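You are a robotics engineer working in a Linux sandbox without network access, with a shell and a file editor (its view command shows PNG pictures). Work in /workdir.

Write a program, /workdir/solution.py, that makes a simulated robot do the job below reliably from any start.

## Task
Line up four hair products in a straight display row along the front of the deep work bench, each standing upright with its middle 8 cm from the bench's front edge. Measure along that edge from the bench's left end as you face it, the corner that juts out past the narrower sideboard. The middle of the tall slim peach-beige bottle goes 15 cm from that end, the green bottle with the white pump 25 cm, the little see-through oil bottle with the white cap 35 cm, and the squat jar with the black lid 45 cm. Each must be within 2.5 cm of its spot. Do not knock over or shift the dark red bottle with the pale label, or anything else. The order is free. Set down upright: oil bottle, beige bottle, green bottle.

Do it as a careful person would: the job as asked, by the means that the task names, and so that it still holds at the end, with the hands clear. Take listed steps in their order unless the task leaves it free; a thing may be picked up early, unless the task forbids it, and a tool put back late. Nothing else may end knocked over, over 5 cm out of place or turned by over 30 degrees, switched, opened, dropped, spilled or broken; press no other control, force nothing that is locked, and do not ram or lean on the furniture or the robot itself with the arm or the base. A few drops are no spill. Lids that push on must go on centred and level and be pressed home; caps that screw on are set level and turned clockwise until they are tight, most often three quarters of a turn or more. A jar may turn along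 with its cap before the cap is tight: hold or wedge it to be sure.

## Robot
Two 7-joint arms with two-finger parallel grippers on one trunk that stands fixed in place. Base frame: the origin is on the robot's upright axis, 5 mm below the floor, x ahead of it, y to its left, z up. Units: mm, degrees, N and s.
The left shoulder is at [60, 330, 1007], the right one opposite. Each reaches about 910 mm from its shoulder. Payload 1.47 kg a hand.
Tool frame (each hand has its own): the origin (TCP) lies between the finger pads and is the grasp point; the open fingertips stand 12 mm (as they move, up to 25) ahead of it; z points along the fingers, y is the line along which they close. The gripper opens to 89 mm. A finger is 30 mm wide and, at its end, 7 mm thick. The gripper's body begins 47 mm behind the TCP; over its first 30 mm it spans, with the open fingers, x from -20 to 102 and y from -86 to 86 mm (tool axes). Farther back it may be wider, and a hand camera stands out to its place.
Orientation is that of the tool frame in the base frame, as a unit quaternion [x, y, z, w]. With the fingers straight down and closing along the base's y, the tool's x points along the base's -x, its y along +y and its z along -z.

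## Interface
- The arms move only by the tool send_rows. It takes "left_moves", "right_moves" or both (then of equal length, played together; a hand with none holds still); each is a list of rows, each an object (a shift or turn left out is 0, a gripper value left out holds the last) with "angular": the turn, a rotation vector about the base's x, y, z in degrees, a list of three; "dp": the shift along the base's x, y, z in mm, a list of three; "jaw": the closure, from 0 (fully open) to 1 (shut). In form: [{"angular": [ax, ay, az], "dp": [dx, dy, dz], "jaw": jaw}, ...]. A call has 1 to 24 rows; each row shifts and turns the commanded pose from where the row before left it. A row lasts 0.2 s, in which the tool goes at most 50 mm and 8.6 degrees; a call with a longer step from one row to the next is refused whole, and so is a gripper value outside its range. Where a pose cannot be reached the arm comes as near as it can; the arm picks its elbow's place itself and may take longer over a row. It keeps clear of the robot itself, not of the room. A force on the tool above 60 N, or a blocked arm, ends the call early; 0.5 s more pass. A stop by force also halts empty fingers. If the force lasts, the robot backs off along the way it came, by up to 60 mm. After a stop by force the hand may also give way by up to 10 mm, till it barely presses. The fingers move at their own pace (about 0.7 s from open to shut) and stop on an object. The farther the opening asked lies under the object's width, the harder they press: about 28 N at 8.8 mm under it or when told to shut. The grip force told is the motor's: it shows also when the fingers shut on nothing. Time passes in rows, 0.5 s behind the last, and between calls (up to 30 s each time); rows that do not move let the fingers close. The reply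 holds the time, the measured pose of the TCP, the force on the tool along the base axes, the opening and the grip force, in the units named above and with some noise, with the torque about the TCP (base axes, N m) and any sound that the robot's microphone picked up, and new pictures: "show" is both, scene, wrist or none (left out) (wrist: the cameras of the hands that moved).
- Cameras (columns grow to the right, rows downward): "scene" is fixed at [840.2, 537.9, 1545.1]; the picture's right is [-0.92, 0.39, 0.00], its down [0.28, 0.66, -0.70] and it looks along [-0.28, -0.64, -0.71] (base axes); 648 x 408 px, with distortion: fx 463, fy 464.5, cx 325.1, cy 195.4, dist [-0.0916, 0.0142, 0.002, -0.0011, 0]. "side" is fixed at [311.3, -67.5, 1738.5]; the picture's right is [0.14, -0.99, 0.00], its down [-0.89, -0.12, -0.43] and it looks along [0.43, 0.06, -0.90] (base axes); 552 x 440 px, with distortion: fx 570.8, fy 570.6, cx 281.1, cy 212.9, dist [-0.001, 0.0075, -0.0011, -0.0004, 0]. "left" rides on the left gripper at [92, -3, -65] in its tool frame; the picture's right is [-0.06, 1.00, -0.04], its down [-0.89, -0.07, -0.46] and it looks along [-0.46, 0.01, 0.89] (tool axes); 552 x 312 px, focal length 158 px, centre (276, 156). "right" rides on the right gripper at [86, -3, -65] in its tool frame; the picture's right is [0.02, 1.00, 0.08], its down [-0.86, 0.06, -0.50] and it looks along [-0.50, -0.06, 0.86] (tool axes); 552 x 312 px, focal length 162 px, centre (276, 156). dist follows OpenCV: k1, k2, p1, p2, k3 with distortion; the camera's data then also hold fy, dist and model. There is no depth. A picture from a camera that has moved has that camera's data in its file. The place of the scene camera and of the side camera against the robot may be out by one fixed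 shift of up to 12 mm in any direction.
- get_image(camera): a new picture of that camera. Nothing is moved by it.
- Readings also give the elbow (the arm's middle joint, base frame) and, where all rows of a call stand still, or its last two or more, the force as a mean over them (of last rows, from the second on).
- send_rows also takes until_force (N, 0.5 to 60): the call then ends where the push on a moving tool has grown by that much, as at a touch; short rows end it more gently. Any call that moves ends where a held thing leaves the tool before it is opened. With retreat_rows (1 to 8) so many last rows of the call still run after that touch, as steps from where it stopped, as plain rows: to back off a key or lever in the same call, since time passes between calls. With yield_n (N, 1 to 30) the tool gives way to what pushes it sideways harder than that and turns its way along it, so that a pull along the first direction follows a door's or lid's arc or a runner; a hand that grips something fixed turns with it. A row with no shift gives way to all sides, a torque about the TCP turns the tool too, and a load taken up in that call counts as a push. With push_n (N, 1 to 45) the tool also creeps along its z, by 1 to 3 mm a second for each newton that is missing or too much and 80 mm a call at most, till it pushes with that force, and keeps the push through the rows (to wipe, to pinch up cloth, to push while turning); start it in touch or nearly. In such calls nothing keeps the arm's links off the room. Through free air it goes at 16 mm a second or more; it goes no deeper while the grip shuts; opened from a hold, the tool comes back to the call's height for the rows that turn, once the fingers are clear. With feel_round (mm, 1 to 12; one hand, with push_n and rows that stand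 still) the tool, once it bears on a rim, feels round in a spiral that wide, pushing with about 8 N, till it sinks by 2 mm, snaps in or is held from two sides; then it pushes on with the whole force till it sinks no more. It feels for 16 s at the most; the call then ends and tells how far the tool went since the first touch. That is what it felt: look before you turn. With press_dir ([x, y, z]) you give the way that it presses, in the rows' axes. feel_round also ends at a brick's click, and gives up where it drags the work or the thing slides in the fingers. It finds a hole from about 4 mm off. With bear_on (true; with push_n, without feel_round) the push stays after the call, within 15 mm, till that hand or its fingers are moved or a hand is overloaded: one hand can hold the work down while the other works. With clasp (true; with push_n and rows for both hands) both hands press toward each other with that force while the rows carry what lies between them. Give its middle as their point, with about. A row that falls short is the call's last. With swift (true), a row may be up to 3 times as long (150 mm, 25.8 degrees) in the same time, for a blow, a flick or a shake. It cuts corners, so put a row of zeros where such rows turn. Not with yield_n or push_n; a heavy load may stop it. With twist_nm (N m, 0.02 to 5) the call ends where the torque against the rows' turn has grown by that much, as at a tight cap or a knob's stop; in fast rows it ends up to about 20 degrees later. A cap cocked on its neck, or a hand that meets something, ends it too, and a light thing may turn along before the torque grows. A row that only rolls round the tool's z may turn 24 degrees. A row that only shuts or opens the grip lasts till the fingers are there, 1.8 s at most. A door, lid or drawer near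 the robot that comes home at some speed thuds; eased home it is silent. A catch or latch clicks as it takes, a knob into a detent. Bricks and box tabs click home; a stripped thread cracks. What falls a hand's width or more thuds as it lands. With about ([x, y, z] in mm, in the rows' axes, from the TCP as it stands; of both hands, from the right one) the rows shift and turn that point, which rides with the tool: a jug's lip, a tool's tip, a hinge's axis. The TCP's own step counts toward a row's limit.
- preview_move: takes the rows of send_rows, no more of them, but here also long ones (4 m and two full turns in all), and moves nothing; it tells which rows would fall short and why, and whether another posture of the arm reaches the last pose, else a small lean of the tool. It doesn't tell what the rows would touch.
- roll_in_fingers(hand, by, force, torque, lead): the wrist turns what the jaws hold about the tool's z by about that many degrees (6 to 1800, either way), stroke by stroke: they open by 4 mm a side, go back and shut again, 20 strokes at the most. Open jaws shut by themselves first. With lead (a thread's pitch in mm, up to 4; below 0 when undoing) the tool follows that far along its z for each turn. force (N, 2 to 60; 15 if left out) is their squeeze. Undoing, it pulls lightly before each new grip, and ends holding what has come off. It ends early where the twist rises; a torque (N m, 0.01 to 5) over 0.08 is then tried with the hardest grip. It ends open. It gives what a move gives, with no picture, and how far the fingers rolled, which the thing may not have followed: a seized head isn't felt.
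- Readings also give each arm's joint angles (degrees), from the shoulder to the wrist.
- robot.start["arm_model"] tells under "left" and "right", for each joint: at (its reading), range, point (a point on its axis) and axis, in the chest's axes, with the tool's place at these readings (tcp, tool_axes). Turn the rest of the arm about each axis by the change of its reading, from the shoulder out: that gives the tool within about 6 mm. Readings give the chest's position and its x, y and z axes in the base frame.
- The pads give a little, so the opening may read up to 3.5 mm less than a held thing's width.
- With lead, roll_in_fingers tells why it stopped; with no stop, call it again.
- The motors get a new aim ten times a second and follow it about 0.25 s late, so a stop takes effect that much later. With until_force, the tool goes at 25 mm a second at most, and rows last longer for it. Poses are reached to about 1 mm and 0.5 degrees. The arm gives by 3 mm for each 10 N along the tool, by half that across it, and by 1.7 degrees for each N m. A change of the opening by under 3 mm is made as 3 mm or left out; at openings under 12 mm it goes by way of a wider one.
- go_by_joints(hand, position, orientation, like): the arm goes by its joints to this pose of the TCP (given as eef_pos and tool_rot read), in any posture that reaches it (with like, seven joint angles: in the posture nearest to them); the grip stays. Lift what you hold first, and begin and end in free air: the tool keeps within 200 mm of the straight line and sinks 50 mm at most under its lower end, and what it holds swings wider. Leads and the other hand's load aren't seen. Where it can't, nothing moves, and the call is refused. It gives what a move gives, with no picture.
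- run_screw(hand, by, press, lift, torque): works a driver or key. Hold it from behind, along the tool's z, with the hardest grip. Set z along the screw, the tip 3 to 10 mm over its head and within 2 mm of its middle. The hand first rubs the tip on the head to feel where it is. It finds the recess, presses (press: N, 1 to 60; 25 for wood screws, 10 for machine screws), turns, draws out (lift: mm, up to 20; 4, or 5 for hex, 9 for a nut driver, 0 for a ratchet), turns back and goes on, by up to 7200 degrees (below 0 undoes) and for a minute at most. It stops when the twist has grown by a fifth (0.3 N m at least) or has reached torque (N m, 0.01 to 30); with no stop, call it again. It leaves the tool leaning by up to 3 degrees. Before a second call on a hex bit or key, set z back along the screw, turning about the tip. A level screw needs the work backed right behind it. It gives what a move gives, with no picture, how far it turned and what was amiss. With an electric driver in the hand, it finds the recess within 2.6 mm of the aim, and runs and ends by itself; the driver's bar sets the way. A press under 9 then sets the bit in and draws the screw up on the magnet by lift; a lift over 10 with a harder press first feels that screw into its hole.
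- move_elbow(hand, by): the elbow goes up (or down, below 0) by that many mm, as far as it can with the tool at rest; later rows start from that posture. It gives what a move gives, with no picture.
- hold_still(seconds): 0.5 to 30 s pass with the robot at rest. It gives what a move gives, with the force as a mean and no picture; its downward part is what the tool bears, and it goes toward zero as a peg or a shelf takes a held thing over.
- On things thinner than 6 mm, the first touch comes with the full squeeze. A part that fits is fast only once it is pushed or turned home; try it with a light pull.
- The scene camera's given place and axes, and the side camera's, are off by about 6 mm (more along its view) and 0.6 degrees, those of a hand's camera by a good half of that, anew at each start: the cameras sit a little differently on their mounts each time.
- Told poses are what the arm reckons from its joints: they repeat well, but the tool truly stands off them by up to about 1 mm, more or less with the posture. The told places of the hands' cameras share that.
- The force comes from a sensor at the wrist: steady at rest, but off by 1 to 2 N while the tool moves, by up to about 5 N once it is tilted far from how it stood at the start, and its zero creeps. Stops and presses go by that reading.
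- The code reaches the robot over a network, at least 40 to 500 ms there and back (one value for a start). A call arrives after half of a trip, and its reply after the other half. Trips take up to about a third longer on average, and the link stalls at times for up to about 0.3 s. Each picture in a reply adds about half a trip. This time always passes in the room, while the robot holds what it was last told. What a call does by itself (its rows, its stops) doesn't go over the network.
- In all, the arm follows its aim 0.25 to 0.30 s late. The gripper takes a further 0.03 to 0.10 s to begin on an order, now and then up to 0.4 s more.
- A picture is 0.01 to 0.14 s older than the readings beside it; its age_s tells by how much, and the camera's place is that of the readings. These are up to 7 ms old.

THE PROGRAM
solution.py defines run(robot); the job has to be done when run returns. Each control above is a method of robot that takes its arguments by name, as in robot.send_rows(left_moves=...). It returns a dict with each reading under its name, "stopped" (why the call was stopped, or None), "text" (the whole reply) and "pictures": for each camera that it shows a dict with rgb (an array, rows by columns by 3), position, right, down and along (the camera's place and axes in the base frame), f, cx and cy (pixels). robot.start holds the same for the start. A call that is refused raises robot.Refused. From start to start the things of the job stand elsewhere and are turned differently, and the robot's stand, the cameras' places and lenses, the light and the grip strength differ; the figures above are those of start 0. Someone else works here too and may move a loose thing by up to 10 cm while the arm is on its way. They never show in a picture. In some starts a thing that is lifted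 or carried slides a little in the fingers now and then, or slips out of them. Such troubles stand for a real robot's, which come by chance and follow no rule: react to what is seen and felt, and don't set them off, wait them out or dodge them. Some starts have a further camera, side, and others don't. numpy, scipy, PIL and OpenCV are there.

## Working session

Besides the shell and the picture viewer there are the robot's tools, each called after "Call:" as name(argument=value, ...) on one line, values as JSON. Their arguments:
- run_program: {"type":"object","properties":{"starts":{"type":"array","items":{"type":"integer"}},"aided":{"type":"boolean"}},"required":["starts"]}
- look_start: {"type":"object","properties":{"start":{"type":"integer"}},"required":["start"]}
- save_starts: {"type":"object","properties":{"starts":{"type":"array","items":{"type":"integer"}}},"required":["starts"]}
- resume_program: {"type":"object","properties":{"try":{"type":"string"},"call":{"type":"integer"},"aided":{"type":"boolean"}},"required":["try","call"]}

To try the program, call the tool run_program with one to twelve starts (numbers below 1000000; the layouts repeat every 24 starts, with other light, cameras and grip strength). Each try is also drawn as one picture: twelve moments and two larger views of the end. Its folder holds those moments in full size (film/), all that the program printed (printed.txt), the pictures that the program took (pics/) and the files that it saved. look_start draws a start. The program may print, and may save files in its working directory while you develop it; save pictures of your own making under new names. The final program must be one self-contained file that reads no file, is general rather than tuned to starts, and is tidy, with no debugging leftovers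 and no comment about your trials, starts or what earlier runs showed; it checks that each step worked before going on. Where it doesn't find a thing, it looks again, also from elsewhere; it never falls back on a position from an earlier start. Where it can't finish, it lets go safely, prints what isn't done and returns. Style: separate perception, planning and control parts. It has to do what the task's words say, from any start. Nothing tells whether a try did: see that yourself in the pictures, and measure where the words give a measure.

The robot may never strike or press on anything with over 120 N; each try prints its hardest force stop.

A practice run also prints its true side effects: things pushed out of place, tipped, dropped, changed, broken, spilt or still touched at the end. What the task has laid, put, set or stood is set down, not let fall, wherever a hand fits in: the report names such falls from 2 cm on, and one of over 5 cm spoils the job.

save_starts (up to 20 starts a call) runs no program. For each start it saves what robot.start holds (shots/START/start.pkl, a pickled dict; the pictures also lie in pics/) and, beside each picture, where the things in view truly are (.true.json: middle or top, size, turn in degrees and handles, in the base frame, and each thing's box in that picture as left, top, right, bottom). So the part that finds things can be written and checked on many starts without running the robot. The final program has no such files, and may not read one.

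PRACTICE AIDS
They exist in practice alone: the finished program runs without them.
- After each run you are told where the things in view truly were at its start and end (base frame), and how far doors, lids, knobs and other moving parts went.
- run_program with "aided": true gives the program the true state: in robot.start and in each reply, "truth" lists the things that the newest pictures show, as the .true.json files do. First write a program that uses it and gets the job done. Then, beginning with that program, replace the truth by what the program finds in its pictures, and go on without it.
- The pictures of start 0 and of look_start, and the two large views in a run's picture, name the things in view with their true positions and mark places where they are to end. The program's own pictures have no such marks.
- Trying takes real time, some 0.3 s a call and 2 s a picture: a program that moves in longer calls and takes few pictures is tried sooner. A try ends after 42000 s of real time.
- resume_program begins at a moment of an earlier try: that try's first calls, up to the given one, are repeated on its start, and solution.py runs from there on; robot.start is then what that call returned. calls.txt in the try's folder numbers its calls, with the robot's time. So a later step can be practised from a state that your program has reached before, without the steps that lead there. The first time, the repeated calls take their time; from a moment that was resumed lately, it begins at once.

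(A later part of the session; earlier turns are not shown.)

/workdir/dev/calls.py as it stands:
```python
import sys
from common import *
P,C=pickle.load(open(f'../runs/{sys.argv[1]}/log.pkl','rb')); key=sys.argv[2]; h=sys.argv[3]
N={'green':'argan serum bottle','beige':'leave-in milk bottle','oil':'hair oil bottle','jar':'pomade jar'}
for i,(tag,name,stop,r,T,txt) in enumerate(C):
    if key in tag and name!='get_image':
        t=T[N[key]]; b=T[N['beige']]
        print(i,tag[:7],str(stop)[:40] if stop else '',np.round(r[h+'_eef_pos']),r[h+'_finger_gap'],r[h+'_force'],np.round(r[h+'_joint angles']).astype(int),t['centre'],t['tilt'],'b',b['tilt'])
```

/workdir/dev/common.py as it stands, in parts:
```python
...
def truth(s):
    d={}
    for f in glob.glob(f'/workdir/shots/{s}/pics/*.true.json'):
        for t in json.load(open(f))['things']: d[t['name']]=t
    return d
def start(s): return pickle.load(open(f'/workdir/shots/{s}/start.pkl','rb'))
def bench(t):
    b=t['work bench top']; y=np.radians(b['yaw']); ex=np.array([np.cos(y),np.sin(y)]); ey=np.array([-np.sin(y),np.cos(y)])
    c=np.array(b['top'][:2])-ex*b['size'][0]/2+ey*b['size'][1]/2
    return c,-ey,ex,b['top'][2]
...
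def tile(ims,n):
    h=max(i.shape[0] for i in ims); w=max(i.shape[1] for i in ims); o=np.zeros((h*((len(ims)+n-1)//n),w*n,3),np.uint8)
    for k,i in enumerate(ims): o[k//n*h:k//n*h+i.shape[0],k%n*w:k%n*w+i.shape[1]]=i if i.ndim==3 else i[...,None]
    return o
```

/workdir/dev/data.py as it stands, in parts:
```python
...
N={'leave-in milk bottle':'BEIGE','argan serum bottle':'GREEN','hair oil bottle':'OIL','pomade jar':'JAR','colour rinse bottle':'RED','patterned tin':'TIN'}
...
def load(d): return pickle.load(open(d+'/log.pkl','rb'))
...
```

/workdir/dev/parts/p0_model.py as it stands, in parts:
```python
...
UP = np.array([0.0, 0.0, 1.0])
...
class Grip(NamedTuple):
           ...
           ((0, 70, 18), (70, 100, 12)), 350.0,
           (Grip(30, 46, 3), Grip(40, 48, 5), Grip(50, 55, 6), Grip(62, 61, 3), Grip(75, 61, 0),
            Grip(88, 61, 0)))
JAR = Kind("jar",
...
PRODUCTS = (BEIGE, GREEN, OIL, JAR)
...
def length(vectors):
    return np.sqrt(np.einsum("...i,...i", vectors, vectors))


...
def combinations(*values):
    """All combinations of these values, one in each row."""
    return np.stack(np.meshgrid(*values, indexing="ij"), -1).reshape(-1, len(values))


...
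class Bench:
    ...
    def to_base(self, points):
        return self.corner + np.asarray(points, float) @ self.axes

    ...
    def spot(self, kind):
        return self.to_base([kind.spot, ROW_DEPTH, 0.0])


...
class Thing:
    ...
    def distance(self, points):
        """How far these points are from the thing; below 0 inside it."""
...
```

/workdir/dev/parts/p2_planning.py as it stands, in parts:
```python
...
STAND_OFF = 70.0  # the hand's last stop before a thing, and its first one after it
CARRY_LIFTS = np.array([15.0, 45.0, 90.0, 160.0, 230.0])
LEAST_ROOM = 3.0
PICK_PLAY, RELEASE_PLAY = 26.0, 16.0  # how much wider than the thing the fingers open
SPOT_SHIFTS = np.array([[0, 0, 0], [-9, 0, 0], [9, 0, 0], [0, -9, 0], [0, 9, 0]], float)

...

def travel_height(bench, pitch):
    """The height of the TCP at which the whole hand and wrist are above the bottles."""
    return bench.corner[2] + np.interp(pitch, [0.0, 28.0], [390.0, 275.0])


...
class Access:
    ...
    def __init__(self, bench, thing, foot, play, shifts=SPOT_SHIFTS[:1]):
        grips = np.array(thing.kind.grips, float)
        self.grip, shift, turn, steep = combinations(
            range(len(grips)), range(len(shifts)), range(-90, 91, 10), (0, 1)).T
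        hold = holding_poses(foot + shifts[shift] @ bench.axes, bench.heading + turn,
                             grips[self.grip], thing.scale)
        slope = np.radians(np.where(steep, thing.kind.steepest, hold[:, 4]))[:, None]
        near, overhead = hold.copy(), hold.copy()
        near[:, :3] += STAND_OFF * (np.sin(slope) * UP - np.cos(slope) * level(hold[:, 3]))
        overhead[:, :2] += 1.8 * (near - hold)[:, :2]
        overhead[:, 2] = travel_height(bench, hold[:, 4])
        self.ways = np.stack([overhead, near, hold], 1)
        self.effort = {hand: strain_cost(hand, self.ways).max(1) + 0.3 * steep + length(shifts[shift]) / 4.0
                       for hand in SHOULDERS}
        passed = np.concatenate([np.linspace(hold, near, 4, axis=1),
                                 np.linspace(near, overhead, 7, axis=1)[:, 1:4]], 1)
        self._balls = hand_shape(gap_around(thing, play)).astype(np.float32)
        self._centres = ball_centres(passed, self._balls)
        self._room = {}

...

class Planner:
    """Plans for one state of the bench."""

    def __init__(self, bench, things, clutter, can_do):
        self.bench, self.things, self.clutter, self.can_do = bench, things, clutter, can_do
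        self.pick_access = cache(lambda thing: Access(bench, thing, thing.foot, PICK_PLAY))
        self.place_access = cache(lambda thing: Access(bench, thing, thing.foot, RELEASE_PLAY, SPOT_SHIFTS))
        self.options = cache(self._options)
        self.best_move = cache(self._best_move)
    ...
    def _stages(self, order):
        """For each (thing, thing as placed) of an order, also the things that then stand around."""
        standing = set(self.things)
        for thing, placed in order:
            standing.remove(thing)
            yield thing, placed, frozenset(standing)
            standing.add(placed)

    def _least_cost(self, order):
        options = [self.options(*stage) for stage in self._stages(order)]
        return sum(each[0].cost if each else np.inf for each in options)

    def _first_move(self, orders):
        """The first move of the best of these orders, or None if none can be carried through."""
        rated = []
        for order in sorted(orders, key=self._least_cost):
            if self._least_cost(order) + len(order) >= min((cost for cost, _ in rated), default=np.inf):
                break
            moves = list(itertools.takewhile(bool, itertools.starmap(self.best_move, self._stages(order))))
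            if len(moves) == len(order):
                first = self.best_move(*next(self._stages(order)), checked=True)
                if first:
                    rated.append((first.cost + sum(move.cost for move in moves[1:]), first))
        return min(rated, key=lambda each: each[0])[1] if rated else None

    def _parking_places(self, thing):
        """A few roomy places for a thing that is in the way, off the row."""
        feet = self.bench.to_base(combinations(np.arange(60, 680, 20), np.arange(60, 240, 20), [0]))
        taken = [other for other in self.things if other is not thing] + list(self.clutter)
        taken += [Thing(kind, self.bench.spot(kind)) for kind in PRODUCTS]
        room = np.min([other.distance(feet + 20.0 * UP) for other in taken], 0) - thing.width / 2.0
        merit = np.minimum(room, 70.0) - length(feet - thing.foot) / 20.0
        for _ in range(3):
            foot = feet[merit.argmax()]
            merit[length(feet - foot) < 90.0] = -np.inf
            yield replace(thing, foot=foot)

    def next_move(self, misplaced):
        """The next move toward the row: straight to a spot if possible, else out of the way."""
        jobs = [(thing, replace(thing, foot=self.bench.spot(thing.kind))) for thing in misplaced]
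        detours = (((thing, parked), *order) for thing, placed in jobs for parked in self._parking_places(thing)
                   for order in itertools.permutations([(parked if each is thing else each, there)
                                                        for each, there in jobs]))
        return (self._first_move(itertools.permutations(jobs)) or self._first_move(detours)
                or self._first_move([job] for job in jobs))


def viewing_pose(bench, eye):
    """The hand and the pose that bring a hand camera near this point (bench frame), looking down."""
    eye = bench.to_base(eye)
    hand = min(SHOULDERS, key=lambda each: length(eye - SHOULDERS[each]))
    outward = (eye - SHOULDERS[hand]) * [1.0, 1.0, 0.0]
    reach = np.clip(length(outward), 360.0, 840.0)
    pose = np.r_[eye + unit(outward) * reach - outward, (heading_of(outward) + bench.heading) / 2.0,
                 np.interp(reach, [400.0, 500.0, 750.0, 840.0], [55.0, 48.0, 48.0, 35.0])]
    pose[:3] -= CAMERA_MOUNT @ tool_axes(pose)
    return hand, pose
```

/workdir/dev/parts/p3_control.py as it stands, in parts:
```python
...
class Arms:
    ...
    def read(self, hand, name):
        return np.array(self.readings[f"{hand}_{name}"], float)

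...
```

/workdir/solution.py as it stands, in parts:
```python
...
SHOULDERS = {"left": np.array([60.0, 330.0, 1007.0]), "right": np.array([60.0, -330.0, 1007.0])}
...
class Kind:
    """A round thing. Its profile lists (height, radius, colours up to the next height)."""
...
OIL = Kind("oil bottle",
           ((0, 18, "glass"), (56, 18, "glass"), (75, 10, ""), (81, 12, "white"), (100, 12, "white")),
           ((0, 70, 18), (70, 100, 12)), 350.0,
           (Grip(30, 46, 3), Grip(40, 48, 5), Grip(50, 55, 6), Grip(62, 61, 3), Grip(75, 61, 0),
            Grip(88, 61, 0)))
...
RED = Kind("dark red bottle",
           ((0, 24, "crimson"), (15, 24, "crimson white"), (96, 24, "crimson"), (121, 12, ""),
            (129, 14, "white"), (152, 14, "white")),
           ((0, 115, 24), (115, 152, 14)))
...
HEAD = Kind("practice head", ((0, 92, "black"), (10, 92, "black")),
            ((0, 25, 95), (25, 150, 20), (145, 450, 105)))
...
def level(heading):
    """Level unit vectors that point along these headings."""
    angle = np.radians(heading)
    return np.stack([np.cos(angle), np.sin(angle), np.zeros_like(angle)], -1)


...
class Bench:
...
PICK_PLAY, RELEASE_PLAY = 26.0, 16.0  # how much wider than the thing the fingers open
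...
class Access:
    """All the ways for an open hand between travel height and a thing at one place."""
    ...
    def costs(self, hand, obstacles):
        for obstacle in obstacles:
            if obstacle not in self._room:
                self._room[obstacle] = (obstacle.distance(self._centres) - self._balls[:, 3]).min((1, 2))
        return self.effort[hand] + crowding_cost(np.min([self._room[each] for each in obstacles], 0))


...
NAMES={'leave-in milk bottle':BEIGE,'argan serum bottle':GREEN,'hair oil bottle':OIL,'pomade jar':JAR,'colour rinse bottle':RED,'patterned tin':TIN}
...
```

```bash
cd /workdir/dev; cat parts/aided_job.py; cat common.py data.py; ls; ls ../runs | head -50
```

```text
import pickle,time
NAMES={'leave-in milk bottle':BEIGE,'argan serum bottle':GREEN,'hair oil bottle':OIL,'pomade jar':JAR,'colour rinse bottle':RED,'patterned tin':TIN}
class Spy:
    def __init__(s,robot):
        s.r=robot; s.start=robot.start; s.Refused=robot.Refused; s.T={}; s.pics=[]; s.calls=[]; s.tag='start'; s.last=None; s.rec('start',{},robot.start)
    def rec(s,name,kw,r):
        for t in r.get('truth',[]): s.T[t['name']]=t
        if 'left_eef_pos' in r: s.last={k:v for k,v in r.items() if k not in('pictures','truth')}
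        s.calls.append((s.tag,name,r['stopped'],s.last,dict(s.T),r['text'] if name=='preview_move' else ''))
        for c,p in r['pictures'].items(): s.pics.append((s.tag,c,s.last,p,dict(s.T)))
    def __getattr__(s,n):
        def f(**kw):
            r=getattr(s.r,n)(**kw); s.rec(n,kw,r); return r
        return f
def run(robot):
    spy=Spy(robot)
    try: work(spy)
    finally: pickle.dump((spy.pics,spy.calls),open('log.pkl','wb'))
def work(robot):
    arms=Arms(robot); T=robot.T
    def pic(tag,c): robot.tag=tag; robot.get_image(camera=c)
    for h in REST: arms.unfold(h)
    for h in REST: pic('rest',h)
    b=T['work bench top']; sc=b['size'][0]/760; yaw=b['yaw']
    bench=Bench(np.array(b['top'])-level(yaw)*400*sc-level(yaw-90)*690*sc,yaw)
    def use(h):
        for o in REST:
            if o!=h and length(arms.pose(o)-REST[o])>10: arms.go(o,[REST[o]],FAST)
    for eye in ((30,60,410),(250,120,410),(470,40,410),(690,110,410)):
        h,p=viewing_pose(bench,eye); use(h); arms.go(h,[p],FAST); pic('survey',h)
    def things(): return [Thing(k,np.r_[T[n]['centre'][:2],bench.corner[2]],sc) for n,k in NAMES.items() if n in T]
    TRAY=Kind('tray',((0,110,''),),((0,55,110),))
    clutter=[Thing(HEAD,bench.to_base([700*sc,415*sc,0]))]+[Thing(TRAY,bench.to_base([u,375,0])) for u in (290,350,410)]
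    for _ in range(8):
        th=things()
        if any(T[n]['tilt']>20 for n in NAMES if n in T): print('TOPPLED'); break
        todo=[t for t in th if t.kind.spot and length(t.foot-bench.spot(t.kind))>17]
        if not todo: break
        t0=time.time(); robot.tag='plan'
        m=Planner(bench,th,clutter,lambda m: arms.can_follow(m.hand,[*m.way_in,*m.route[::4],*m.way_out])).next_move(todo)
        if not m: print('NO PLAN'); break
        h=m.hand; n=m.thing.kind.name
        print(f"{n[:5]} {h[0]} p{m.grip.pitch} {m.way_in[0,3]-yaw:.0f}>{m.way_out[0,3]-yaw:.0f} c{m.cost:.1f} l{m.route[:,2].max()-m.way_in[2,2]:.0f} {time.time()-t0:.0f}s")
        def moved(): return max(length(a.foot-b.foot) for a,b in zip(th,things()))>5
        try:
            robot.tag='go'; use(h); arms.set_gap(h,gap_around(m.thing,PICK_PLAY)); arms.go(h,m.way_in[:1],FAST); pic('over '+n,h)
            if moved(): print('moved at overhead'); continue
            arms.go(h,m.way_in[1:2],STEADY); pic('near '+n,h)
            if moved(): print('moved at near'); arms.go(h,m.way_in[:1],STEADY); continue
            arms.go(h,m.way_in[2:],GENTLE,until_force=8); pic('at '+n,h)
            if moved(): print('moved at grip'); arms.go(h,m.way_in[1::-1],STEADY); continue
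            robot.tag='close '+n; arms.set_gap(h,m.thing.width-12,4)
            robot.tag='carry '+n; stop=None
            for part in [m.route[:1]]+np.array_split(m.route[1:],3):
                stop=arms.follow(h,part,STEADY)
                if stop: print('STOP',stop); break
            pic('held '+n,h)
            way=m.way_out.copy()
            if stop:
                pic('held '+n,'scene'); way=way-way[0]+arms.pose(h); way[0,2]=m.way_out[0,2]
            robot.tag='lower '+n; s=arms.follow(h,[way[0]-[0,0,5,0,0]],CREEP,until_force=4)
            robot.tag='open '+n; arms.set_gap(h,gap_around(m.thing,RELEASE_PLAY),3)
            arms.go(h,way[1:2],10); pic('left '+n,h); arms.go(h,way[2:],FAST)
        except Trouble as e:
            print(e); p=arms.pose(h); p[2]=travel_height(bench,p[4]); arms.follow(h,[p],STEADY)
    use(None)
    for h in REST: pic('end',h)
import json,pickle,numpy as np,glob,os
def truth(s):
    d={}
    for f in glob.glob(f'/workdir/shots/{s}/pics/*.true.json'):
        for t in json.load(open(f))['things']: d[t['name']]=t
    return d
def start(s): return pickle.load(open(f'/workdir/shots/{s}/start.pkl','rb'))
def bench(t):
    b=t['work bench top']; y=np.radians(b['yaw']); ex=np.array([np.cos(y),np.sin(y)]); ey=np.array([-np.sin(y),np.cos(y)])
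    c=np.array(b['top'][:2])-ex*b['size'][0]/2+ey*b['size'][1]/2
    return c,-ey,ex,b['top'][2]
import cv2
from scipy.spatial.transform import Rotation as Rot
np.set_printoptions(suppress=True,precision=1,linewidth=200)
def proj(p,X):
    d=np.asarray(X,float)-p['position']; z=d@p['along']; x=d@p['right']/z; y=d@p['down']/z
    if p.get('dist') is not None:
        k1,k2,p1,p2,k3=p['dist']; r=x*x+y*y; g=1+r*(k1+r*(k2+r*k3)); x,y=x*g+2*p1*x*y+p2*(r+2*x*x),y*g+p1*(r+2*y*y)+2*p2*x*y
    return np.stack([p['cx']+p['f']*x-.5,p['cy']+p.get('fy',p['f'])*y-.5],-1),z
def rect(p,X):
    uv,z=proj(p,X); uv[z<1]=-9; uv=uv.astype(np.float32)
    return cv2.remap(np.ascontiguousarray(p['rgb'][:,:,::-1]),uv[...,0],uv[...,1],cv2.INTER_CUBIC)
def tile(ims,n):
    h=max(i.shape[0] for i in ims); w=max(i.shape[1] for i in ims); o=np.zeros((h*((len(ims)+n-1)//n),w*n,3),np.uint8)
    for k,i in enumerate(ims): o[k//n*h:k//n*h+i.shape[0],k%n*w:k%n*w+i.shape[1]]=i if i.ndim==3 else i[...,None]
    return o
from common import *
N={'leave-in milk bottle':'BEIGE','argan serum bottle':'GREEN','hair oil bottle':'OIL','pomade jar':'JAR','colour rinse bottle':'RED','patterned tin':'TIN'}
def runs(*pre): return sorted(d for p in pre for d in glob.glob(f'/workdir/runs/{p}*') if os.path.exists(d+'/log.pkl'))
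def load(d): return pickle.load(open(d+'/log.pkl','rb'))
def tool(r,h): return np.array(r[h+'_eef_pos']),Rot.from_quat(r[h+'_tool_rot']).as_matrix().T
a.txt
b.txt
calls.py
collect0.py
common.py
data.py
g.png
g2.png
kin.py
lib.py
m_scene0.png
m_scene1.png
m_scene2.png
m_scene3.png
m_side0.png
m_side1.png
m_side2.png
m_side3.png
m_w.png
parts
post.py
t2.py
t_cal.py
t_plan.py
003_start11
004_start1
005_start1
006_start1
007_start11
007_start5
008_start20
009_start107
009_start96
009_start97
010_start100
010_start101
010_start102
010_start103
010_start104
010_start105
010_start106
010_start108
010_start109
010_start98
010_start99
```

```bash
cd /workdir/dev; cat > show.py <<'E'
import sys
from data import *
d=glob.glob(f'/workdir/runs/{sys.argv[1]}')[0]; pics,calls=load(d)
keys=sys.argv[2].split(',')
ims=[]
for tag,c,r,p,T in pics:
    if any(tag.startswith(k) for k in keys):
        im=np.ascontiguousarray(p['rgb'][:,:,::-1]).copy(); cv2.putText(im,f'{tag} {c}',(4,14),0,.5,(0,255,255),1); ims.append(im)
cv2.imwrite('g.png',tile(ims,int(sys.argv[3]) if len(sys.argv)>3 else 3))
E
python show.py 010_start100 start,rest,survey 3; cat kin.py t_plan.py
```

```text
import numpy as np
from scipy.spatial.transform import Rotation as Rot
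def R_of(yaw,pitch,roll=0):
    y,p=np.radians([yaw,pitch]); h=np.array([np.cos(y),np.sin(y),0]); up=np.array([0,0,1.])
    z=np.cos(p)*h-np.sin(p)*up; x=np.sin(p)*h+np.cos(p)*up
    return np.c_[x,np.cross(z,x),z]@Rot.from_euler('z',roll,degrees=True).as_matrix()
class Arm:
    def __init__(s,st,hand):
        m=st['arm_model'][hand]; A=np.array(st['chest axes']); o=np.array(st['chest position'])
        s.q0=np.radians(m['at']); s.lim=np.radians(m['range']); s.pt=np.array(m['point'])@A+o; s.ax=np.array(m['axis'])@A
        s.ax/=np.linalg.norm(s.ax,axis=1)[:,None]
        s.tcp=np.array(m['tcp'])@A+o; s.R=(np.array(m['tool_axes'])@A).T
    def fk(s,q):
        q=np.atleast_2d(q); n=len(q); R=np.tile(np.eye(3),(n,1,1)); t=np.zeros((n,3)); P=[];A=[]
        for j in range(7):
            p=R@s.pt[j]+t; P.append(p); A.append(R@s.ax[j])
            R=R@Rot.from_rotvec((q[:,j]-s.q0[j])[:,None]*s.ax[j]).as_matrix(); t=p-R@s.pt[j]
        return R@s.tcp+t,R@s.R,np.stack(P,1),np.stack(A,1)
    def ik(s,p,R,q,it=60):
        q=np.array(np.atleast_2d(q),float)
        for _ in range(it):
            t,Rt,P,A=s.fk(q)
            e=np.c_[(p-t)/300,Rot.from_matrix(R@Rt.transpose(0,2,1)).as_rotvec()]
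            J=np.concatenate([np.cross(A,t[:,None]-P)/300,A],2)
            d=(J@np.linalg.solve(J.transpose(0,2,1)@J+0.003*np.eye(6),e[...,None]))[...,0]
            q=np.clip(q+d/np.maximum(1,np.abs(d).max(1,keepdims=True)/0.3),s.lim[:,0],s.lim[:,1])
        return q,np.linalg.norm(e,axis=1)*300
import sys,time; sys.path.insert(0,'..')
from common import truth
from solution import *
for s in map(int,sys.argv[1:]):
    T=truth(s); b=T['work bench top']; sc=b['size'][0]/760; yaw=b['yaw']
    bench=Bench(np.array(b['top'])-level(yaw)*400*sc-level(yaw-90)*690*sc,yaw)
    th=[Thing(k,np.r_[T[n]['centre'][:2],bench.corner[2]],sc) for n,k in NAMES.items() if n in T]
    TRAY=Kind('tray',((0,110,''),),((0,55,110),))
    clutter=[Thing(HEAD,bench.to_base([700*sc,415*sc,0]))]+[Thing(TRAY,bench.to_base([u,375,0])) for u in (290,350,410)]
    o=f'{s}: '
    for _ in range(7):
        todo=[t for t in th if t.kind.spot and length(t.foot-bench.spot(t.kind))>17]
        if not todo: break
        t0=time.time(); m=Planner(bench,th,clutter,lambda m:True).next_move(todo)
        if not m: o+='NO PLAN'; break
        f=m.way_out[0,:3]+m.grip.ahead*level(m.way_out[0,3]); f[2]=bench.corner[2]
        o+=f"{m.thing.kind.name[:3]} {m.hand[0]} p{m.grip.pitch} {m.way_in[0,3]-yaw:.0f}>{m.way_out[0,3]-yaw:.0f} c{m.cost:.1f} l{m.route[:,2].max()-m.way_in[2,2]:.0f} e{length(f-bench.spot(m.thing.kind)):.0f} {time.time()-t0:.0f}s | "
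        th=[replace(t,foot=f) if t is m.thing else t for t in th]
    print(o,flush=True)
```

View /workdir/dev/g.png

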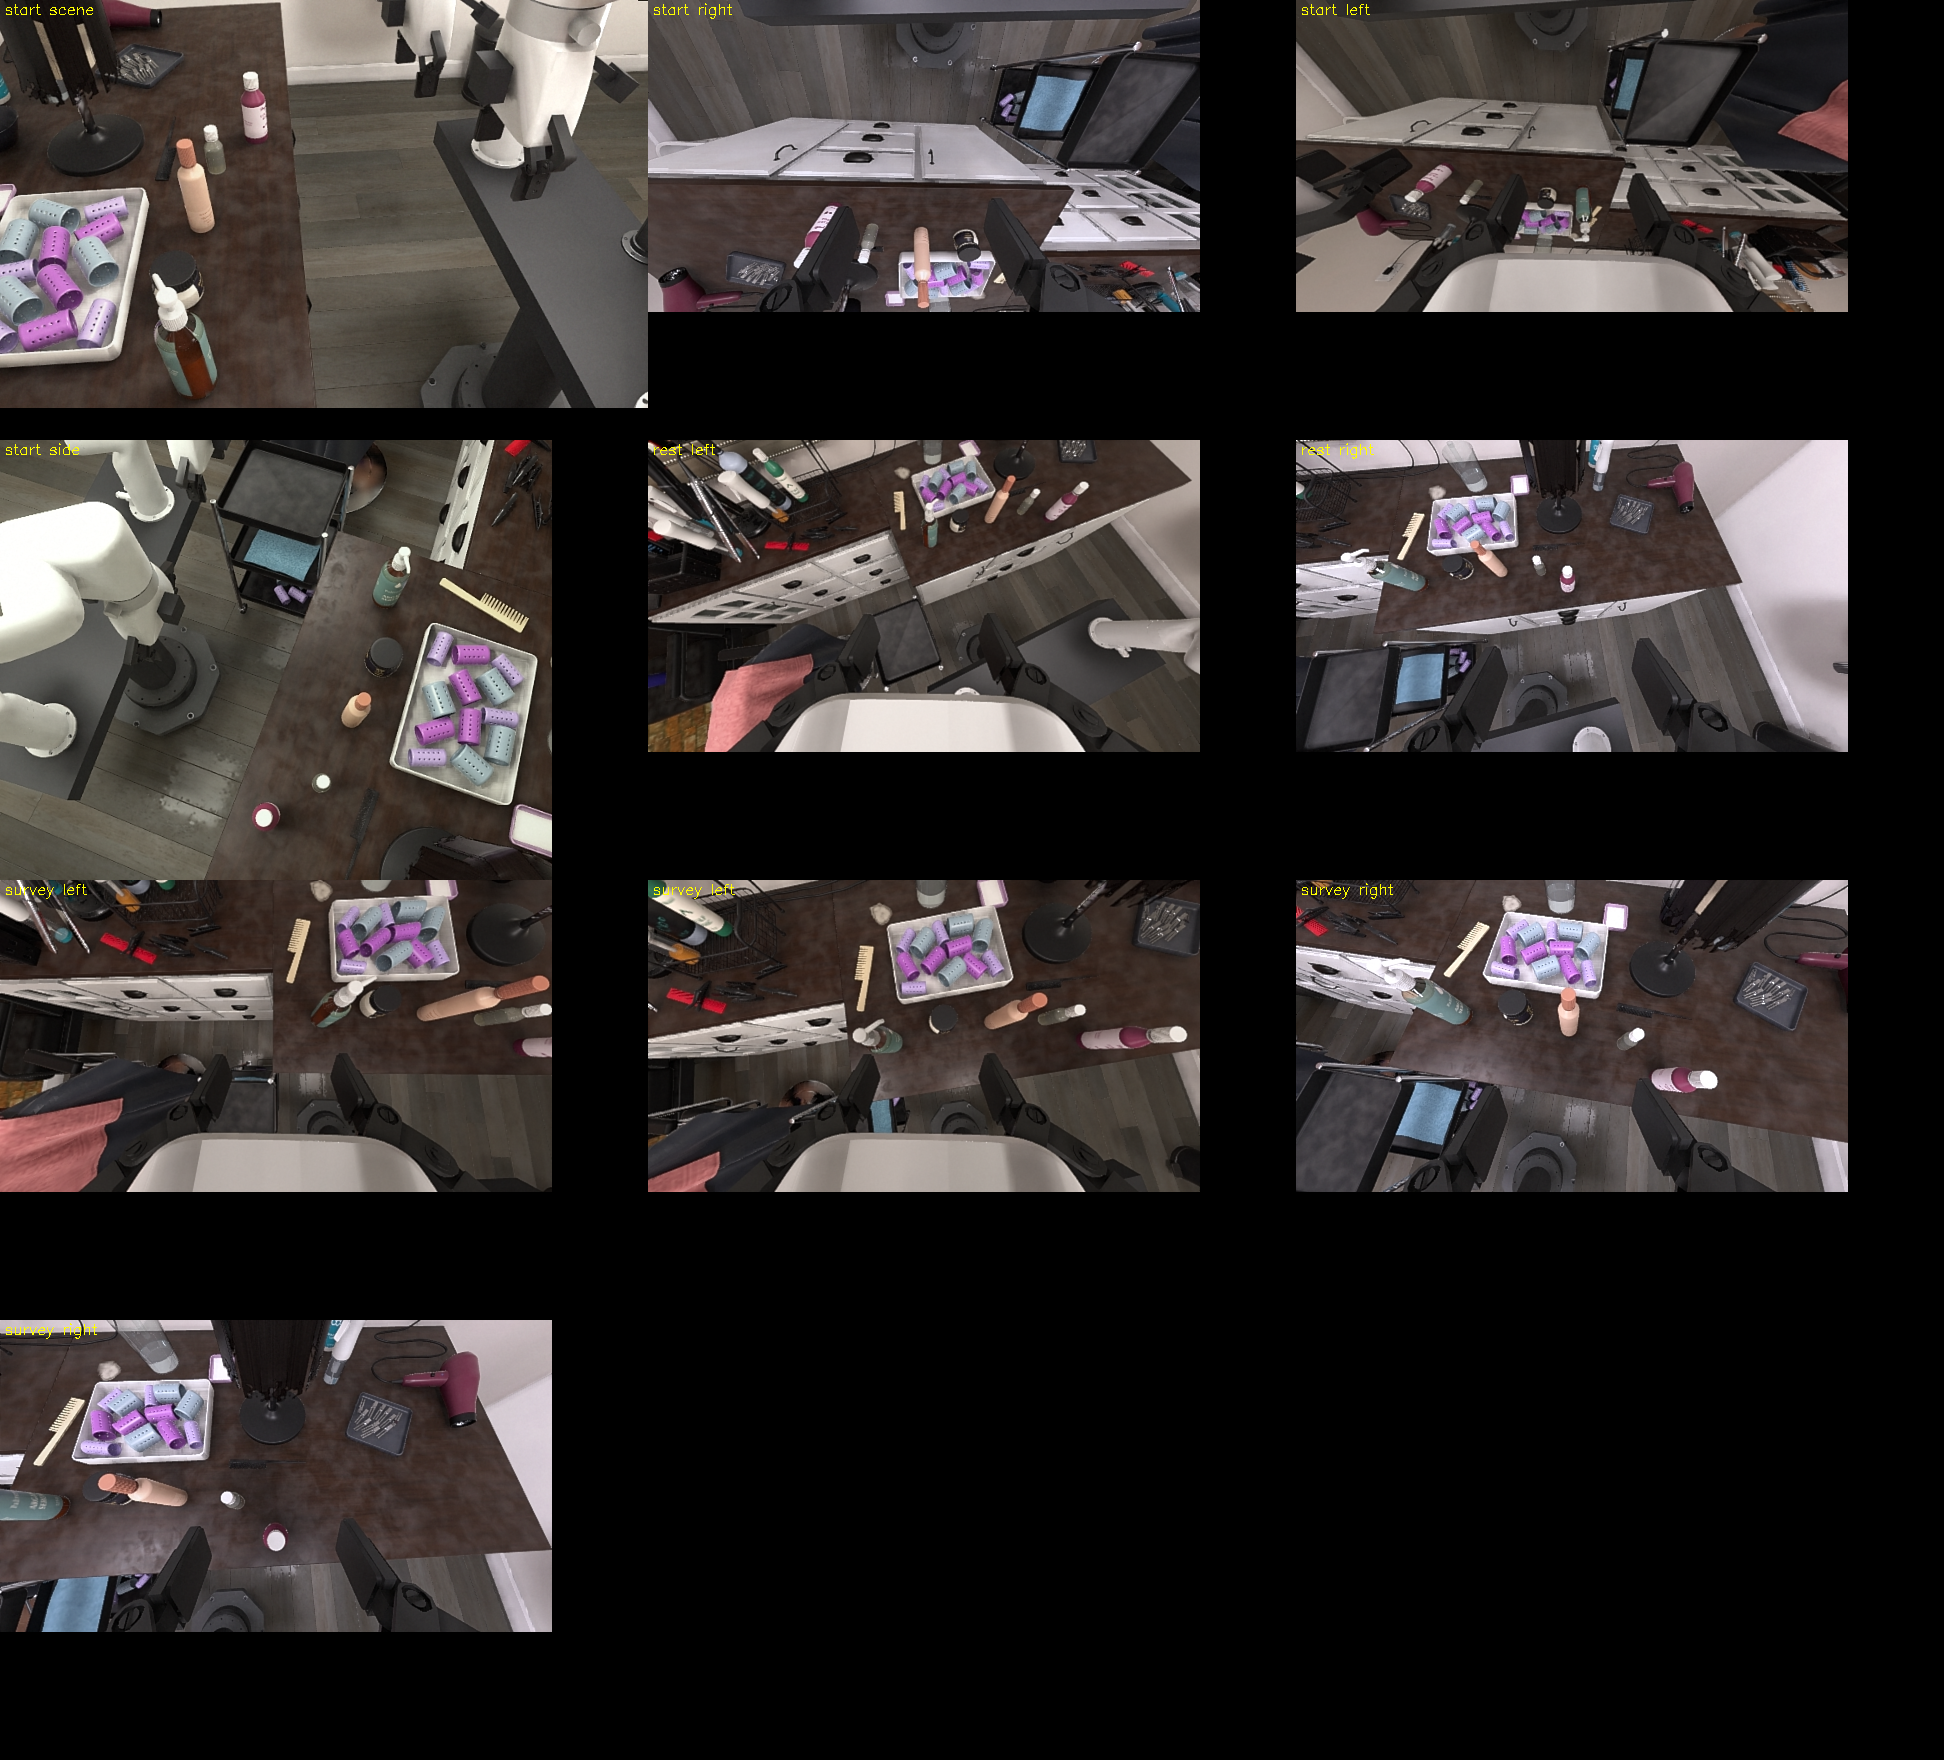

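```bash
cd /workdir/dev; python - <<'E'
from common import *
from data import N
for s in range(24):
    T=truth(s); c,a,i,z=bench(T)
    print(s,'yaw',T['work bench top']['yaw'],c.round(),' '.join(f"{N[n][:3]}({(np.array(T[n]['centre'][:2])-c)@a:.0f},{(np.array(T[n]['centre'][:2])-c)@i:.0f})" for n in N if n in T))
st=start(0); print(st['arm_model']['left']['range'], st['arm_model']['left']['axis'], st['arm_model']['right']['axis'])
E
python calls.py 010_start100 'joint angles' left 2>&1 | head -20
```

```text
0 yaw -3.0 [639. 277.] BEI(383,141) GRE(18,95) OIL(530,210) JAR(269,183) RED(541,95)
1 yaw 0.0 [580. 339.] BEI(186,101) GRE(166,192) OIL(493,113) JAR(269,183) RED(638,52)
2 yaw -6.0 [614. 224.] BEI(190,66) GRE(5,191) OIL(684,104) JAR(270,179) RED(495,94)
3 yaw -3.0 [638. 300.] BEI(210,55) GRE(172,194) OIL(595,152) JAR(266,175) RED(585,56)
4 yaw -5.0 [609. 296.] BEI(417,153) GRE(116,141) OIL(569,135) JAR(271,178) RED(664,56)
5 yaw -2.0 [600. 280.] BEI(263,73) GRE(30,9) OIL(536,326) JAR(271,178) RED(588,74)
6 yaw -5.0 [614. 296.] BEI(373,164) GRE(30,225) OIL(630,188) JAR(269,181) RED(502,65)
7 yaw -2.0 [593. 302.] BEI(231,88) GRE(26,204) OIL(645,83) JAR(266,175) RED(580,41)
8 yaw 3.0 [591. 333.] BEI(178,113) GRE(205,11) OIL(621,61) JAR(269,181) RED(542,95)
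9 yaw -4.0 [592. 234.] BEI(219,47) GRE(6,225) OIL(542,205) JAR(269,182) RED(524,101)
10 yaw -7.0 [622. 215.] BEI(225,86) GRE(28,244) OIL(622,87) JAR(270,180) RED(642,13)
11 yaw -47.0 [ 612. -263.] BEI(197,76) GRE(88,214) OIL(493,142) JAR(271,180) RED(580,91)
12 yaw -40.0 [ 657. -116.] BEI(371,151) GRE(65,129) OIL(519,190) JAR(266,176) RED(494,36) TIN(695,52)
13 yaw -39.0 [ 630. -138.] BEI(136,200) GRE(20,182) OIL(566,132) JAR(270,180) RED(554,53) TIN(743,105)
14 yaw 1.0 [661. 283.] BEI(347,155) GRE(107,218) OIL(585,122) JAR(264,179) RED(532,44)
15 yaw 4.0 [568. 318.] BEI(364,207) GRE(171,154) OIL(657,72) JAR(272,178) RED(547,78)
16 yaw -1.0 [617. 290.] BEI(466,203) GRE(90,148) OIL(615,144) JAR(268,183) RED(510,6)
17 yaw 0.0 [576. 340.] BEI(441,176) GRE(164,210) OIL(693,187) JAR(270,179) RED(593,54)
18 yaw 0.0 [615. 340.] BEI(414,163) GRE(19,173) OIL(566,166) JAR(270,180) RED(568,67)
19 yaw -5.0 [630. 289.] BEI(382,141) GRE(40,222) OIL(543,210) JAR(269,183) RED(562,57) TIN(722,71)
20 yaw -3.0 [672. 303.] BEI(350,144) GRE(42,111) OIL(647,32) JAR(270,179) RED(532,53)
21 yaw 0.0 [610. 325.] BEI(512,177) GRE(3,204) OIL(660,144) JAR(269,183) RED(730,21)
22 yaw 3.0 [597. 325.] BEI(379,191) GRE(91,130) OIL(565,93) JAR(269,182) RED(673,86)
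23 yaw -38.0 [ 658. -106.] BEI(227,53) GRE(40,158) OIL(651,174) JAR(269,180) RED(524,100)
[[-175.0, 175.0], [-116.0, 118.0], [-175.0, 175.0], [-3.0, 181.0], [-175.0, 175.0], [-95.0, 178.0], [-175.0, 175.0]] [[0.0, 0.0, -1.0], [0.7377, 0.6751, 0.0], [0.1308, -0.143, -0.981], [0.4807, 0.8746, -0.0633], [-0.8481, 0.4821, 0.22], [0.4942, 0.8694, 0.0001], [0.0007, -0.0005, 1.0]] [[0.0, 0.0, 1.0], [-0.8721, 0.4894, 0.0], [-0.2264, -0.4034, 0.8866], [-0.6433, 0.7454, 0.1749], [0.7592, 0.6506, 0.0195], [-0.6507, 0.7593, -0.0004], [0.0008, 0.0001, -1.0]]
```

```bash
cd /workdir/dev/parts; cp p2_planning.py p2_old.py; python - <<'E'
s=open('p2_planning.py').read()
s=s.replace('''def travel_height(bench, pitch):
    """The height of the TCP at which the whole hand and wrist are above the bottles."""
    return bench.corner[2] + np.interp(pitch, [0.0, 28.0], [390.0, 275.0])
''','''def raised(bench, poses):
    """The poses above these at which the whole hand and wrist are clear of the bottles."""
    return np.maximum(poses, [-np.inf, -np.inf, bench.corner[2] + TRAVEL_HEIGHT, -np.inf, 35.0])
''')
s=s.replace('''CARRY_LIFTS = ''','''TRAVEL_HEIGHT = 325.0
CARRY_LIFTS = ''',1)
s=s.replace('''        self.grip, shift, turn, steep = combinations(
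            range(len(grips)), range(len(shifts)), range(-90, 91, 10), (0, 1)).T''','''        self.grip, shift, turn, steep = combinations(
            range(len(grips)), range(len(shifts)), range(-96, 97, 6 if len(shifts) == 1 else 12), (0, 1)).T''')
s=s.replace('''        overhead[:, :2] += 1.8 * (near - hold)[:, :2]
        overhead[:, 2] = travel_height(bench, hold[:, 4])
''','''        overhead = raised(bench, hold + 1.8 * (near - hold))
''').replace('''        near, overhead = hold.copy(), hold.copy()
''','''        near = hold.copy()
''').replace('''np.linspace(near, overhead, 7, axis=1)[:, 1:4]], 1)''','''np.linspace(near, overhead, 9, axis=1)[:, [1, 2, 3, 5, 8]]], 1)''')
i=s.index('    def _least_cost'); j=s.index('def viewing_pose')
s=s[:i]+'''    def _least_cost(self, order):
        cost = 0.0
        for stage in self._stages(order):
            if not self.options(*stage):
                return np.inf
            cost += self.options(*stage)[0].cost + MOVE_COST
        return cost

    def _best_plan(self, orders, plan=None):
        """The moves of the best of these orders, unless the given plan is better."""
        for order in sorted(orders, key=self._least_cost):
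            if self._least_cost(order) + len(order) >= plan_cost(plan):
                break
            moves = list(itertools.takewhile(bool, itertools.starmap(self.best_move, self._stages(order))))
            if len(moves) == len(order) and plan_cost(moves) < plan_cost(plan):
                moves[0] = self.best_move(*next(self._stages(order)), checked=True)
                plan = min(plan, moves, key=plan_cost)
        return plan

    def _parking_places(self, thing):
        """A few roomy places for a thing that is in the way, off the row."""
        feet = self.bench.to_base(combinations(np.arange(60, 680, 20), np.arange(60, 240, 20), [0]))
        taken = [other for other in self.things if other is not thing] + list(self.clutter)
        taken += [Thing(kind, self.bench.spot(kind)) for kind in PRODUCTS]
        room = np.min([other.distance(feet + 20.0 * UP) for other in taken], 0) - thing.width / 2.0
        merit = np.minimum(room, 70.0) - length(feet - thing.foot) / 20.0
        for _ in range(4):
            foot = feet[merit.argmax()]
            merit[length(feet - foot) < 90.0] = -np.inf
            yield replace(thing, foot=foot)

    def _orders_with_parking(self, jobs):
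        for thing, placed in jobs:
            others = [job for job in jobs if job[0] is not thing]
            for parked in self._parking_places(thing):
                aside, onward = (thing, parked), (parked, placed)
                yield from (order for order in itertools.permutations([aside, onward, *others])
                            if order.index(aside) < order.index(onward))

    def next_move(self, misplaced):
        """The next move toward the row: straight to a spot, or out of the way if that makes more room."""
        jobs = [(thing, replace(thing, foot=self.bench.spot(thing.kind))) for thing in misplaced]
        plan = self._best_plan(itertools.permutations(jobs))
        if not plan or max(move.cost for move in plan) > TIGHT_COST:
            plan = self._best_plan(self._orders_with_parking(jobs), plan)
        plan = plan or self._best_plan([job] for job in jobs)
        return plan and plan[0]


'''+s[j:]
s=s.replace('''class Planner:''','''def plan_cost(moves):
    return sum(move.cost + MOVE_COST for move in moves) if moves and all(moves) else np.inf


class Planner:''')
s=s.replace('LEAST_ROOM = 3.0\n','LEAST_ROOM = 3.0\nMOVE_COST, TIGHT_COST = 1.5, 9.0\n')
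open('p2_planning.py','w').write(s)
s=open('p0_model.py').read()
s=s.replace('''(Grip(30, 46, 3), Grip(40, 48, 5), Grip(50, 55, 6), Grip(62, 61, 3), Grip(75, 61, 0),
            Grip(88, 61, 0)))''','''(Grip(30, 46, 3), Grip(40, 48, 5), Grip(50, 55, 6), Grip(58, 60, 4), Grip(66, 61, 2),
            Grip(74, 61, 0), Grip(81, 61, 0), Grip(88, 61, 0)))''')
open('p0_model.py','w').write(s)
E
cat p0_model.py p2_planning.py p3_control.py aided_job.py > ../../solution.py; cd ..; export OMP_NUM_THREADS=1 OPENBLAS_NUM_THREADS=1; (timeout 550 python t_plan.py 0 1 2 3 4 5 6 7 8 9 10 11 > a.txt 2>&1 & timeout 550 python t_plan.py 12 13 14 15 16 17 18 19 20 21 22 23 > b.txt 2>&1; wait); cat a.txt b.txt
```

```text
0: bei l p20 -30>-12 c0.6 l15 e0 3s | jar r p35 24>12 c0.5 l15 e0 2s | gre l p30 -18>0 c14.3 l15 e0 1s | NO PLAN
1: bei l p40 -18>-12 c0.2 l15 e0 1s | jar r p45 30>0 c1.3 l15 e0 0s | oil l p58 -48>-48 c2.3 l15 e0 0s | gre r p30 48>36 c2.2 l15 e0 0s | 
2: bei r p20 36>36 c0.3 l15 e120 3s | jar l p45 -12>-36 c0.7 l15 e0 1s | oil r p74 0>36 c1.8 l15 e0 0s | gre l p30 -6>-24 c1.1 l15 e0 0s | bei l p30 -30>-12 c0.7 l15 e0 0s | 
3: bei l p50 -18>-12 c0.2 l15 e0 3s | jar r p35 30>24 c0.4 l15 e0 2s | oil r p74 30>36 c11.5 l15 e0 1s | gre r p30 42>36 c2.9 l15 e0 0s | 
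4: gre l p30 -12>-36 c1.1 l15 e331 6s | jar l p45 -24>-36 c0.5 l15 e0 1s | bei l p40 -30>-12 c0.7 l15 e0 0s | gre r p10 12>36 c1.9 l15 e0 0s | oil r p66 12>24 c1.9 l15 e0 0s | 
5: bei r p20 30>36 c1.0 l15 e120 4s | jar r p45 24>24 c0.4 l15 e0 3s | oil r p50 -12>-12 c25.9 l15 e0 2s | gre r p30 48>36 c1.3 l15 e0 0s | bei l p30 -30>-12 c0.7 l15 e0 0s | 
6: jar l p45 -24>-48 c0.9 l15 e0 6s | gre l p30 -6>-24 c0.6 l15 e112 3s | bei r p50 30>48 c0.7 l15 e0 0s | gre r p30 30>36 c0.2 l15 e0 0s | oil r p66 6>24 c2.0 l15 e0 0s | 
7: bei l p50 -18>-12 c0.2 l15 e104 5s | jar r p45 30>12 c0.6 l15 e0 3s | oil r p58 84>60 c10.0 l15 e0 2s | gre l p30 -6>-24 c0.7 l15 e0 0s | bei l p20 -48>-12 c1.9 l15 e0 0s | 
8: bei l p30 -78>-36 c4.7 l15 e0 1s | jar r p35 36>12 c1.0 l15 e0 1s | oil r p58 24>60 c5.3 l15 e0 0s | gre r p30 36>36 c0.8 l15 e0 0s | 
9: bei r p30 36>36 c0.3 l15 e120 4s | jar r p45 24>12 c0.5 l15 e0 1s | oil r p74 18>36 c6.9 l15 e0 0s | gre l p30 -6>-24 c1.2 l15 e0 0s | bei l p30 -30>-12 c0.6 l15 e0 0s | 
10: bei r p30 36>36 c0.3 l15 e120 5s | jar r p58 24>24 c0.4 l15 e0 4s | oil r p88 -24>12 c11.8 l15 e211 2s | oil r p74 30>36 c1.4 l15 e0 0s | gre l p30 -24>-24 c1.2 l15 e0 0s | bei l p30 -30>-12 c0.7 l15 e0 0s | 
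11: bei r p50 30>36 c0.2 l15 e0 1s | oil r p88 12>12 c0.5 l15 e0 0s | jar r p72 18>24 c0.9 l15 e0 0s | gre r p30 66>60 c4.7 l15 e0 0s | 
12: gre r p30 48>36 c0.2 l15 e122 6s | bei r p50 24>48 c0.7 l15 e0 1s | jar r p88 48>36 c8.0 l15 e9 1s | oil r p88 18>60 c1.3 l15 e0 0s | gre r p30 78>48 c4.9 l15 e0 0s | 
13: bei r p50 36>48 c0.3 l15 e0 1s | oil r p88 30>24 c7.2 l15 e0 0s | jar r p72 24>36 c1.2 l15 e0 0s | gre r p30 96>60 c5.6 l15 e0 0s | 
14: bei l p20 -36>-12 c1.7 l15 e108 8s | oil r p30 60>0 c4.6 l15 e311 5s | jar l p35 -24>-36 c0.9 l15 e0 1s | oil r p58 12>0 c2.5 l15 e0 0s | gre l p30 36>-12 c6.7 l15 e0 0s | bei l p50 -6>-12 c0.3 l15 e0 0s | 
15: bei r p40 18>36 c0.9 l15 e0 1s | jar r p45 36>12 c1.6 l15 e0 0s | oil r p66 12>48 c2.6 l15 e0 0s | gre r p30 60>36 c1.3 l15 e0 0s | 
16: gre l p30 -12>-12 c0.1 l15 e177 11s | jar l p35 -24>-36 c0.6 l15 e0 11s | gre l p30 -12>-24 c0.4 l15 e122 3s | bei r p50 18>36 c1.3 l15 e0 0s | gre r p30 24>36 c0.3 l15 e0 0s | oil r p66 6>24 c1.9 l15 e0 0s | 
17: bei l p30 -30>-12 c0.8 l15 e0 1s | jar r p45 30>24 c0.4 l15 e0 0s | oil r p66 0>48 c1.8 l15 e0 0s | gre r p30 42>36 c2.6 l15 e0 0s | 
18: jar l p45 -24>-36 c0.4 l15 e0 3s | bei l p30 -30>-12 c0.7 l15 e0 2s | gre l p30 -18>0 c13.5 l15 e0 1s | NO PLAN
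19: jar l p35 -18>-24 c0.7 l15 e0 7s | gre l p30 -6>-24 c0.6 l15 e112 4s | bei r p50 24>36 c0.7 l15 e0 0s | gre r p30 30>36 c0.2 l15 e0 0s | oil r p66 12>24 c2.9 l15 e0 0s | 
20: bei l p20 -18>36 c5.3 l15 e140 4s | jar l p35 -18>-36 c0.6 l15 e0 1s | oil r p58 0>0 c2.9 l15 e0 0s | gre l p30 -6>-12 c0.4 l15 e0 0s | bei l p20 -24>-12 c0.6 l15 e0 0s | 
21: bei l p20 -30>-12 c3.8 l15 e120 10s | jar r p35 24>24 c0.5 l15 e0 1s | oil r p66 6>48 c1.7 l15 e0 0s | gre l p30 0>-24 c1.2 l15 e0 0s | bei l p30 -30>-12 c0.8 l15 e0 0s | 
22: gre r p30 36>0 c3.5 l15 e340 7s | jar l p45 -24>-36 c0.4 l15 e0 1s | bei r p40 18>36 c0.6 l15 e0 1s | gre r p30 -6>24 c1.2 l15 e0 0s | oil r p66 -18>24 c2.5 l15 e0 0s | 
23: gre r p20 18>-24 c10.0 l15 e127 5s | bei r p50 42>48 c0.2 l15 e0 1s | jar r p72 24>0 c0.7 l15 e0 0s | oil r p74 6>36 c1.7 l15 e0 0s | gre r p30 78>60 c3.3 l15 e0 0s | 
```

```bash
cd /workdir/dev; cat > t3.py <<'E'
import sys,time; sys.path.insert(0,'..')
from common import truth
from solution import *
for s in map(int,sys.argv[1:]):
    T=truth(s); b=T['work bench top']; sc=b['size'][0]/760; yaw=b['yaw']
    bench=Bench(np.array(b['top'])-level(yaw)*400*sc-level(yaw-90)*690*sc,yaw)
    th={k:Thing(k,np.r_[T[n]['centre'][:2],bench.corner[2]],sc) for n,k in NAMES.items() if n in T}
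    TRAY=Kind('tray',((0,110,''),),((0,55,110),))
    clutter=[Thing(HEAD,bench.to_base([700*sc,415*sc,0]))]+[Thing(TRAY,bench.to_base([u,375,0])) for u in (410,)]
    a=Access(bench,th[OIL],th[OIL].foot,PICK_PLAY); obs=[th[RED]]+clutter
    print(s,th[OIL].foot,th[RED].foot)
    for h in SHOULDERS:
        a.costs(h,obs); R=np.array([a._room[o] for o in obs]); m=np.where(np.isfinite(a.effort[h]),R.min(0),-99)
        for i in np.argsort(-m)[:6]: print(h,a.ways[i,2,3]-yaw,a.ways[i,2,4],i%2,R[:,i],a.effort[h][i].round(1))
E
python t3.py 0 18 3 5
```

```text
0 [ 821. -263.  820.] [ 706. -268.  820.]
left -96.0 30.0 0 [44.9 93.4 -2.3] inf
left -96.0 30.0 1 [44.9 81.  -2.3] inf
left -90.0 30.0 0 [40.3 94.5  7.3] inf
left -90.0 30.0 1 [40.3 82.1  7.3] inf
left -84.0 30.0 0 [31.9 96.1  9.6] inf
left -84.0 30.0 1 [31.9 83.8  9.6] inf
right -30.0 58.0 0 [ 1.  66.9 52.4] 3.5
right 42.0 58.0 0 [ 0.6 68.7 80.1] 2.6
right 42.0 50.0 1 [-0.1 64.6 81.3] 3.9
right 36.0 58.0 0 [-1.2 75.7 76.2] 1.6
right -24.0 58.0 0 [-1.6 67.7 52.4] 2.3
right 66.0 30.0 0 [-2.3 54.4 67.4] 5.4
18 [ 781. -226.  812.] [ 682. -228.  812.]
left -96.0 30.0 0 [ 29.8 111.5   1.7] inf
left -96.0 30.0 1 [29.8 96.   1.7] inf
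left -90.0 30.0 0 [ 23.7 111.6  17.2] inf
left -90.0 30.0 1 [23.7 99.6 17.2] inf
left -84.0 30.0 0 [ 15.2 112.2  33.5] inf
left -84.0 30.0 1 [ 15.2 100.2  33.5] inf
right 42.0 66.0 0 [  1.7  89.8 129.3] 2.9
right 36.0 66.0 0 [  0.8  99.2 129.7] 2.1
right -24.0 66.0 0 [  0.7  68.1 107.7] 2.6
right -30.0 66.0 0 [  0.4  68.5 102.8] 3.7
right 30.0 66.0 0 [  0.3  95.3 128.6] 1.4
right 24.0 66.0 0 [ -1.5  90.2 125. ] 1.0
3 [ 758. -302.  803.] [ 663. -287.  803.]
left -96.0 30.0 0 [ 20.9 100.    2.7] inf
left -96.0 30.0 1 [20.9 78.6  2.7] inf
left -90.0 30.0 0 [ 12.5 105.9  19.8] inf
left -90.0 30.0 1 [12.5 86.2 19.8] inf
left -84.0 30.0 0 [  4.1 105.7  35.7] inf
left -84.0 30.0 1 [ 4.1 93.7 35.7] inf
right 30.0 74.0 0 [ 11.8  72.8 134.7] 2.7
right 24.0 74.0 0 [ 10.6  66.6 137.1] 2.3
right 36.0 74.0 0 [ 10.3  79.4 133. ] 3.3
right 18.0 74.0 0 [  4.3  61.  140.2] 2.0
right 72.0 30.0 0 [  4.   92.9 151. ] 5.1
right 72.0 30.0 1 [  4.   71.1 151. ] 4.8
5 [ 907. -267.  812.] [ 654. -310.  812.]
left -96.0 30.0 0 [182.3  26.4 -18.9] inf
left -96.0 30.0 1 [182.3   8.7 -18.9] inf
left -90.0 30.0 0 [174.4  28.9 -18.9] inf
left -90.0 30.0 1 [174.4  11.8 -18.9] inf
left -84.0 30.0 0 [166.8  31.8 -18.9] inf
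left -84.0 30.0 1 [166.8  15.3 -18.9] inf
right -12.0 50.0 0 [10.7 11.3  4. ] 2.7
right -6.0 50.0 0 [-1.9 12.9  3.6] 2.3
right -24.0 40.0 0 [11.8 23.8 -2.1] 2.8
right 24.0 50.0 0 [-6.6  2.4  5.5] 2.7
right 0.0 50.0 0 [-6.8 14.7  2.9] 2.1
right -24.0 30.0 0 [-1.  24.5 -7.2] 2.1
```

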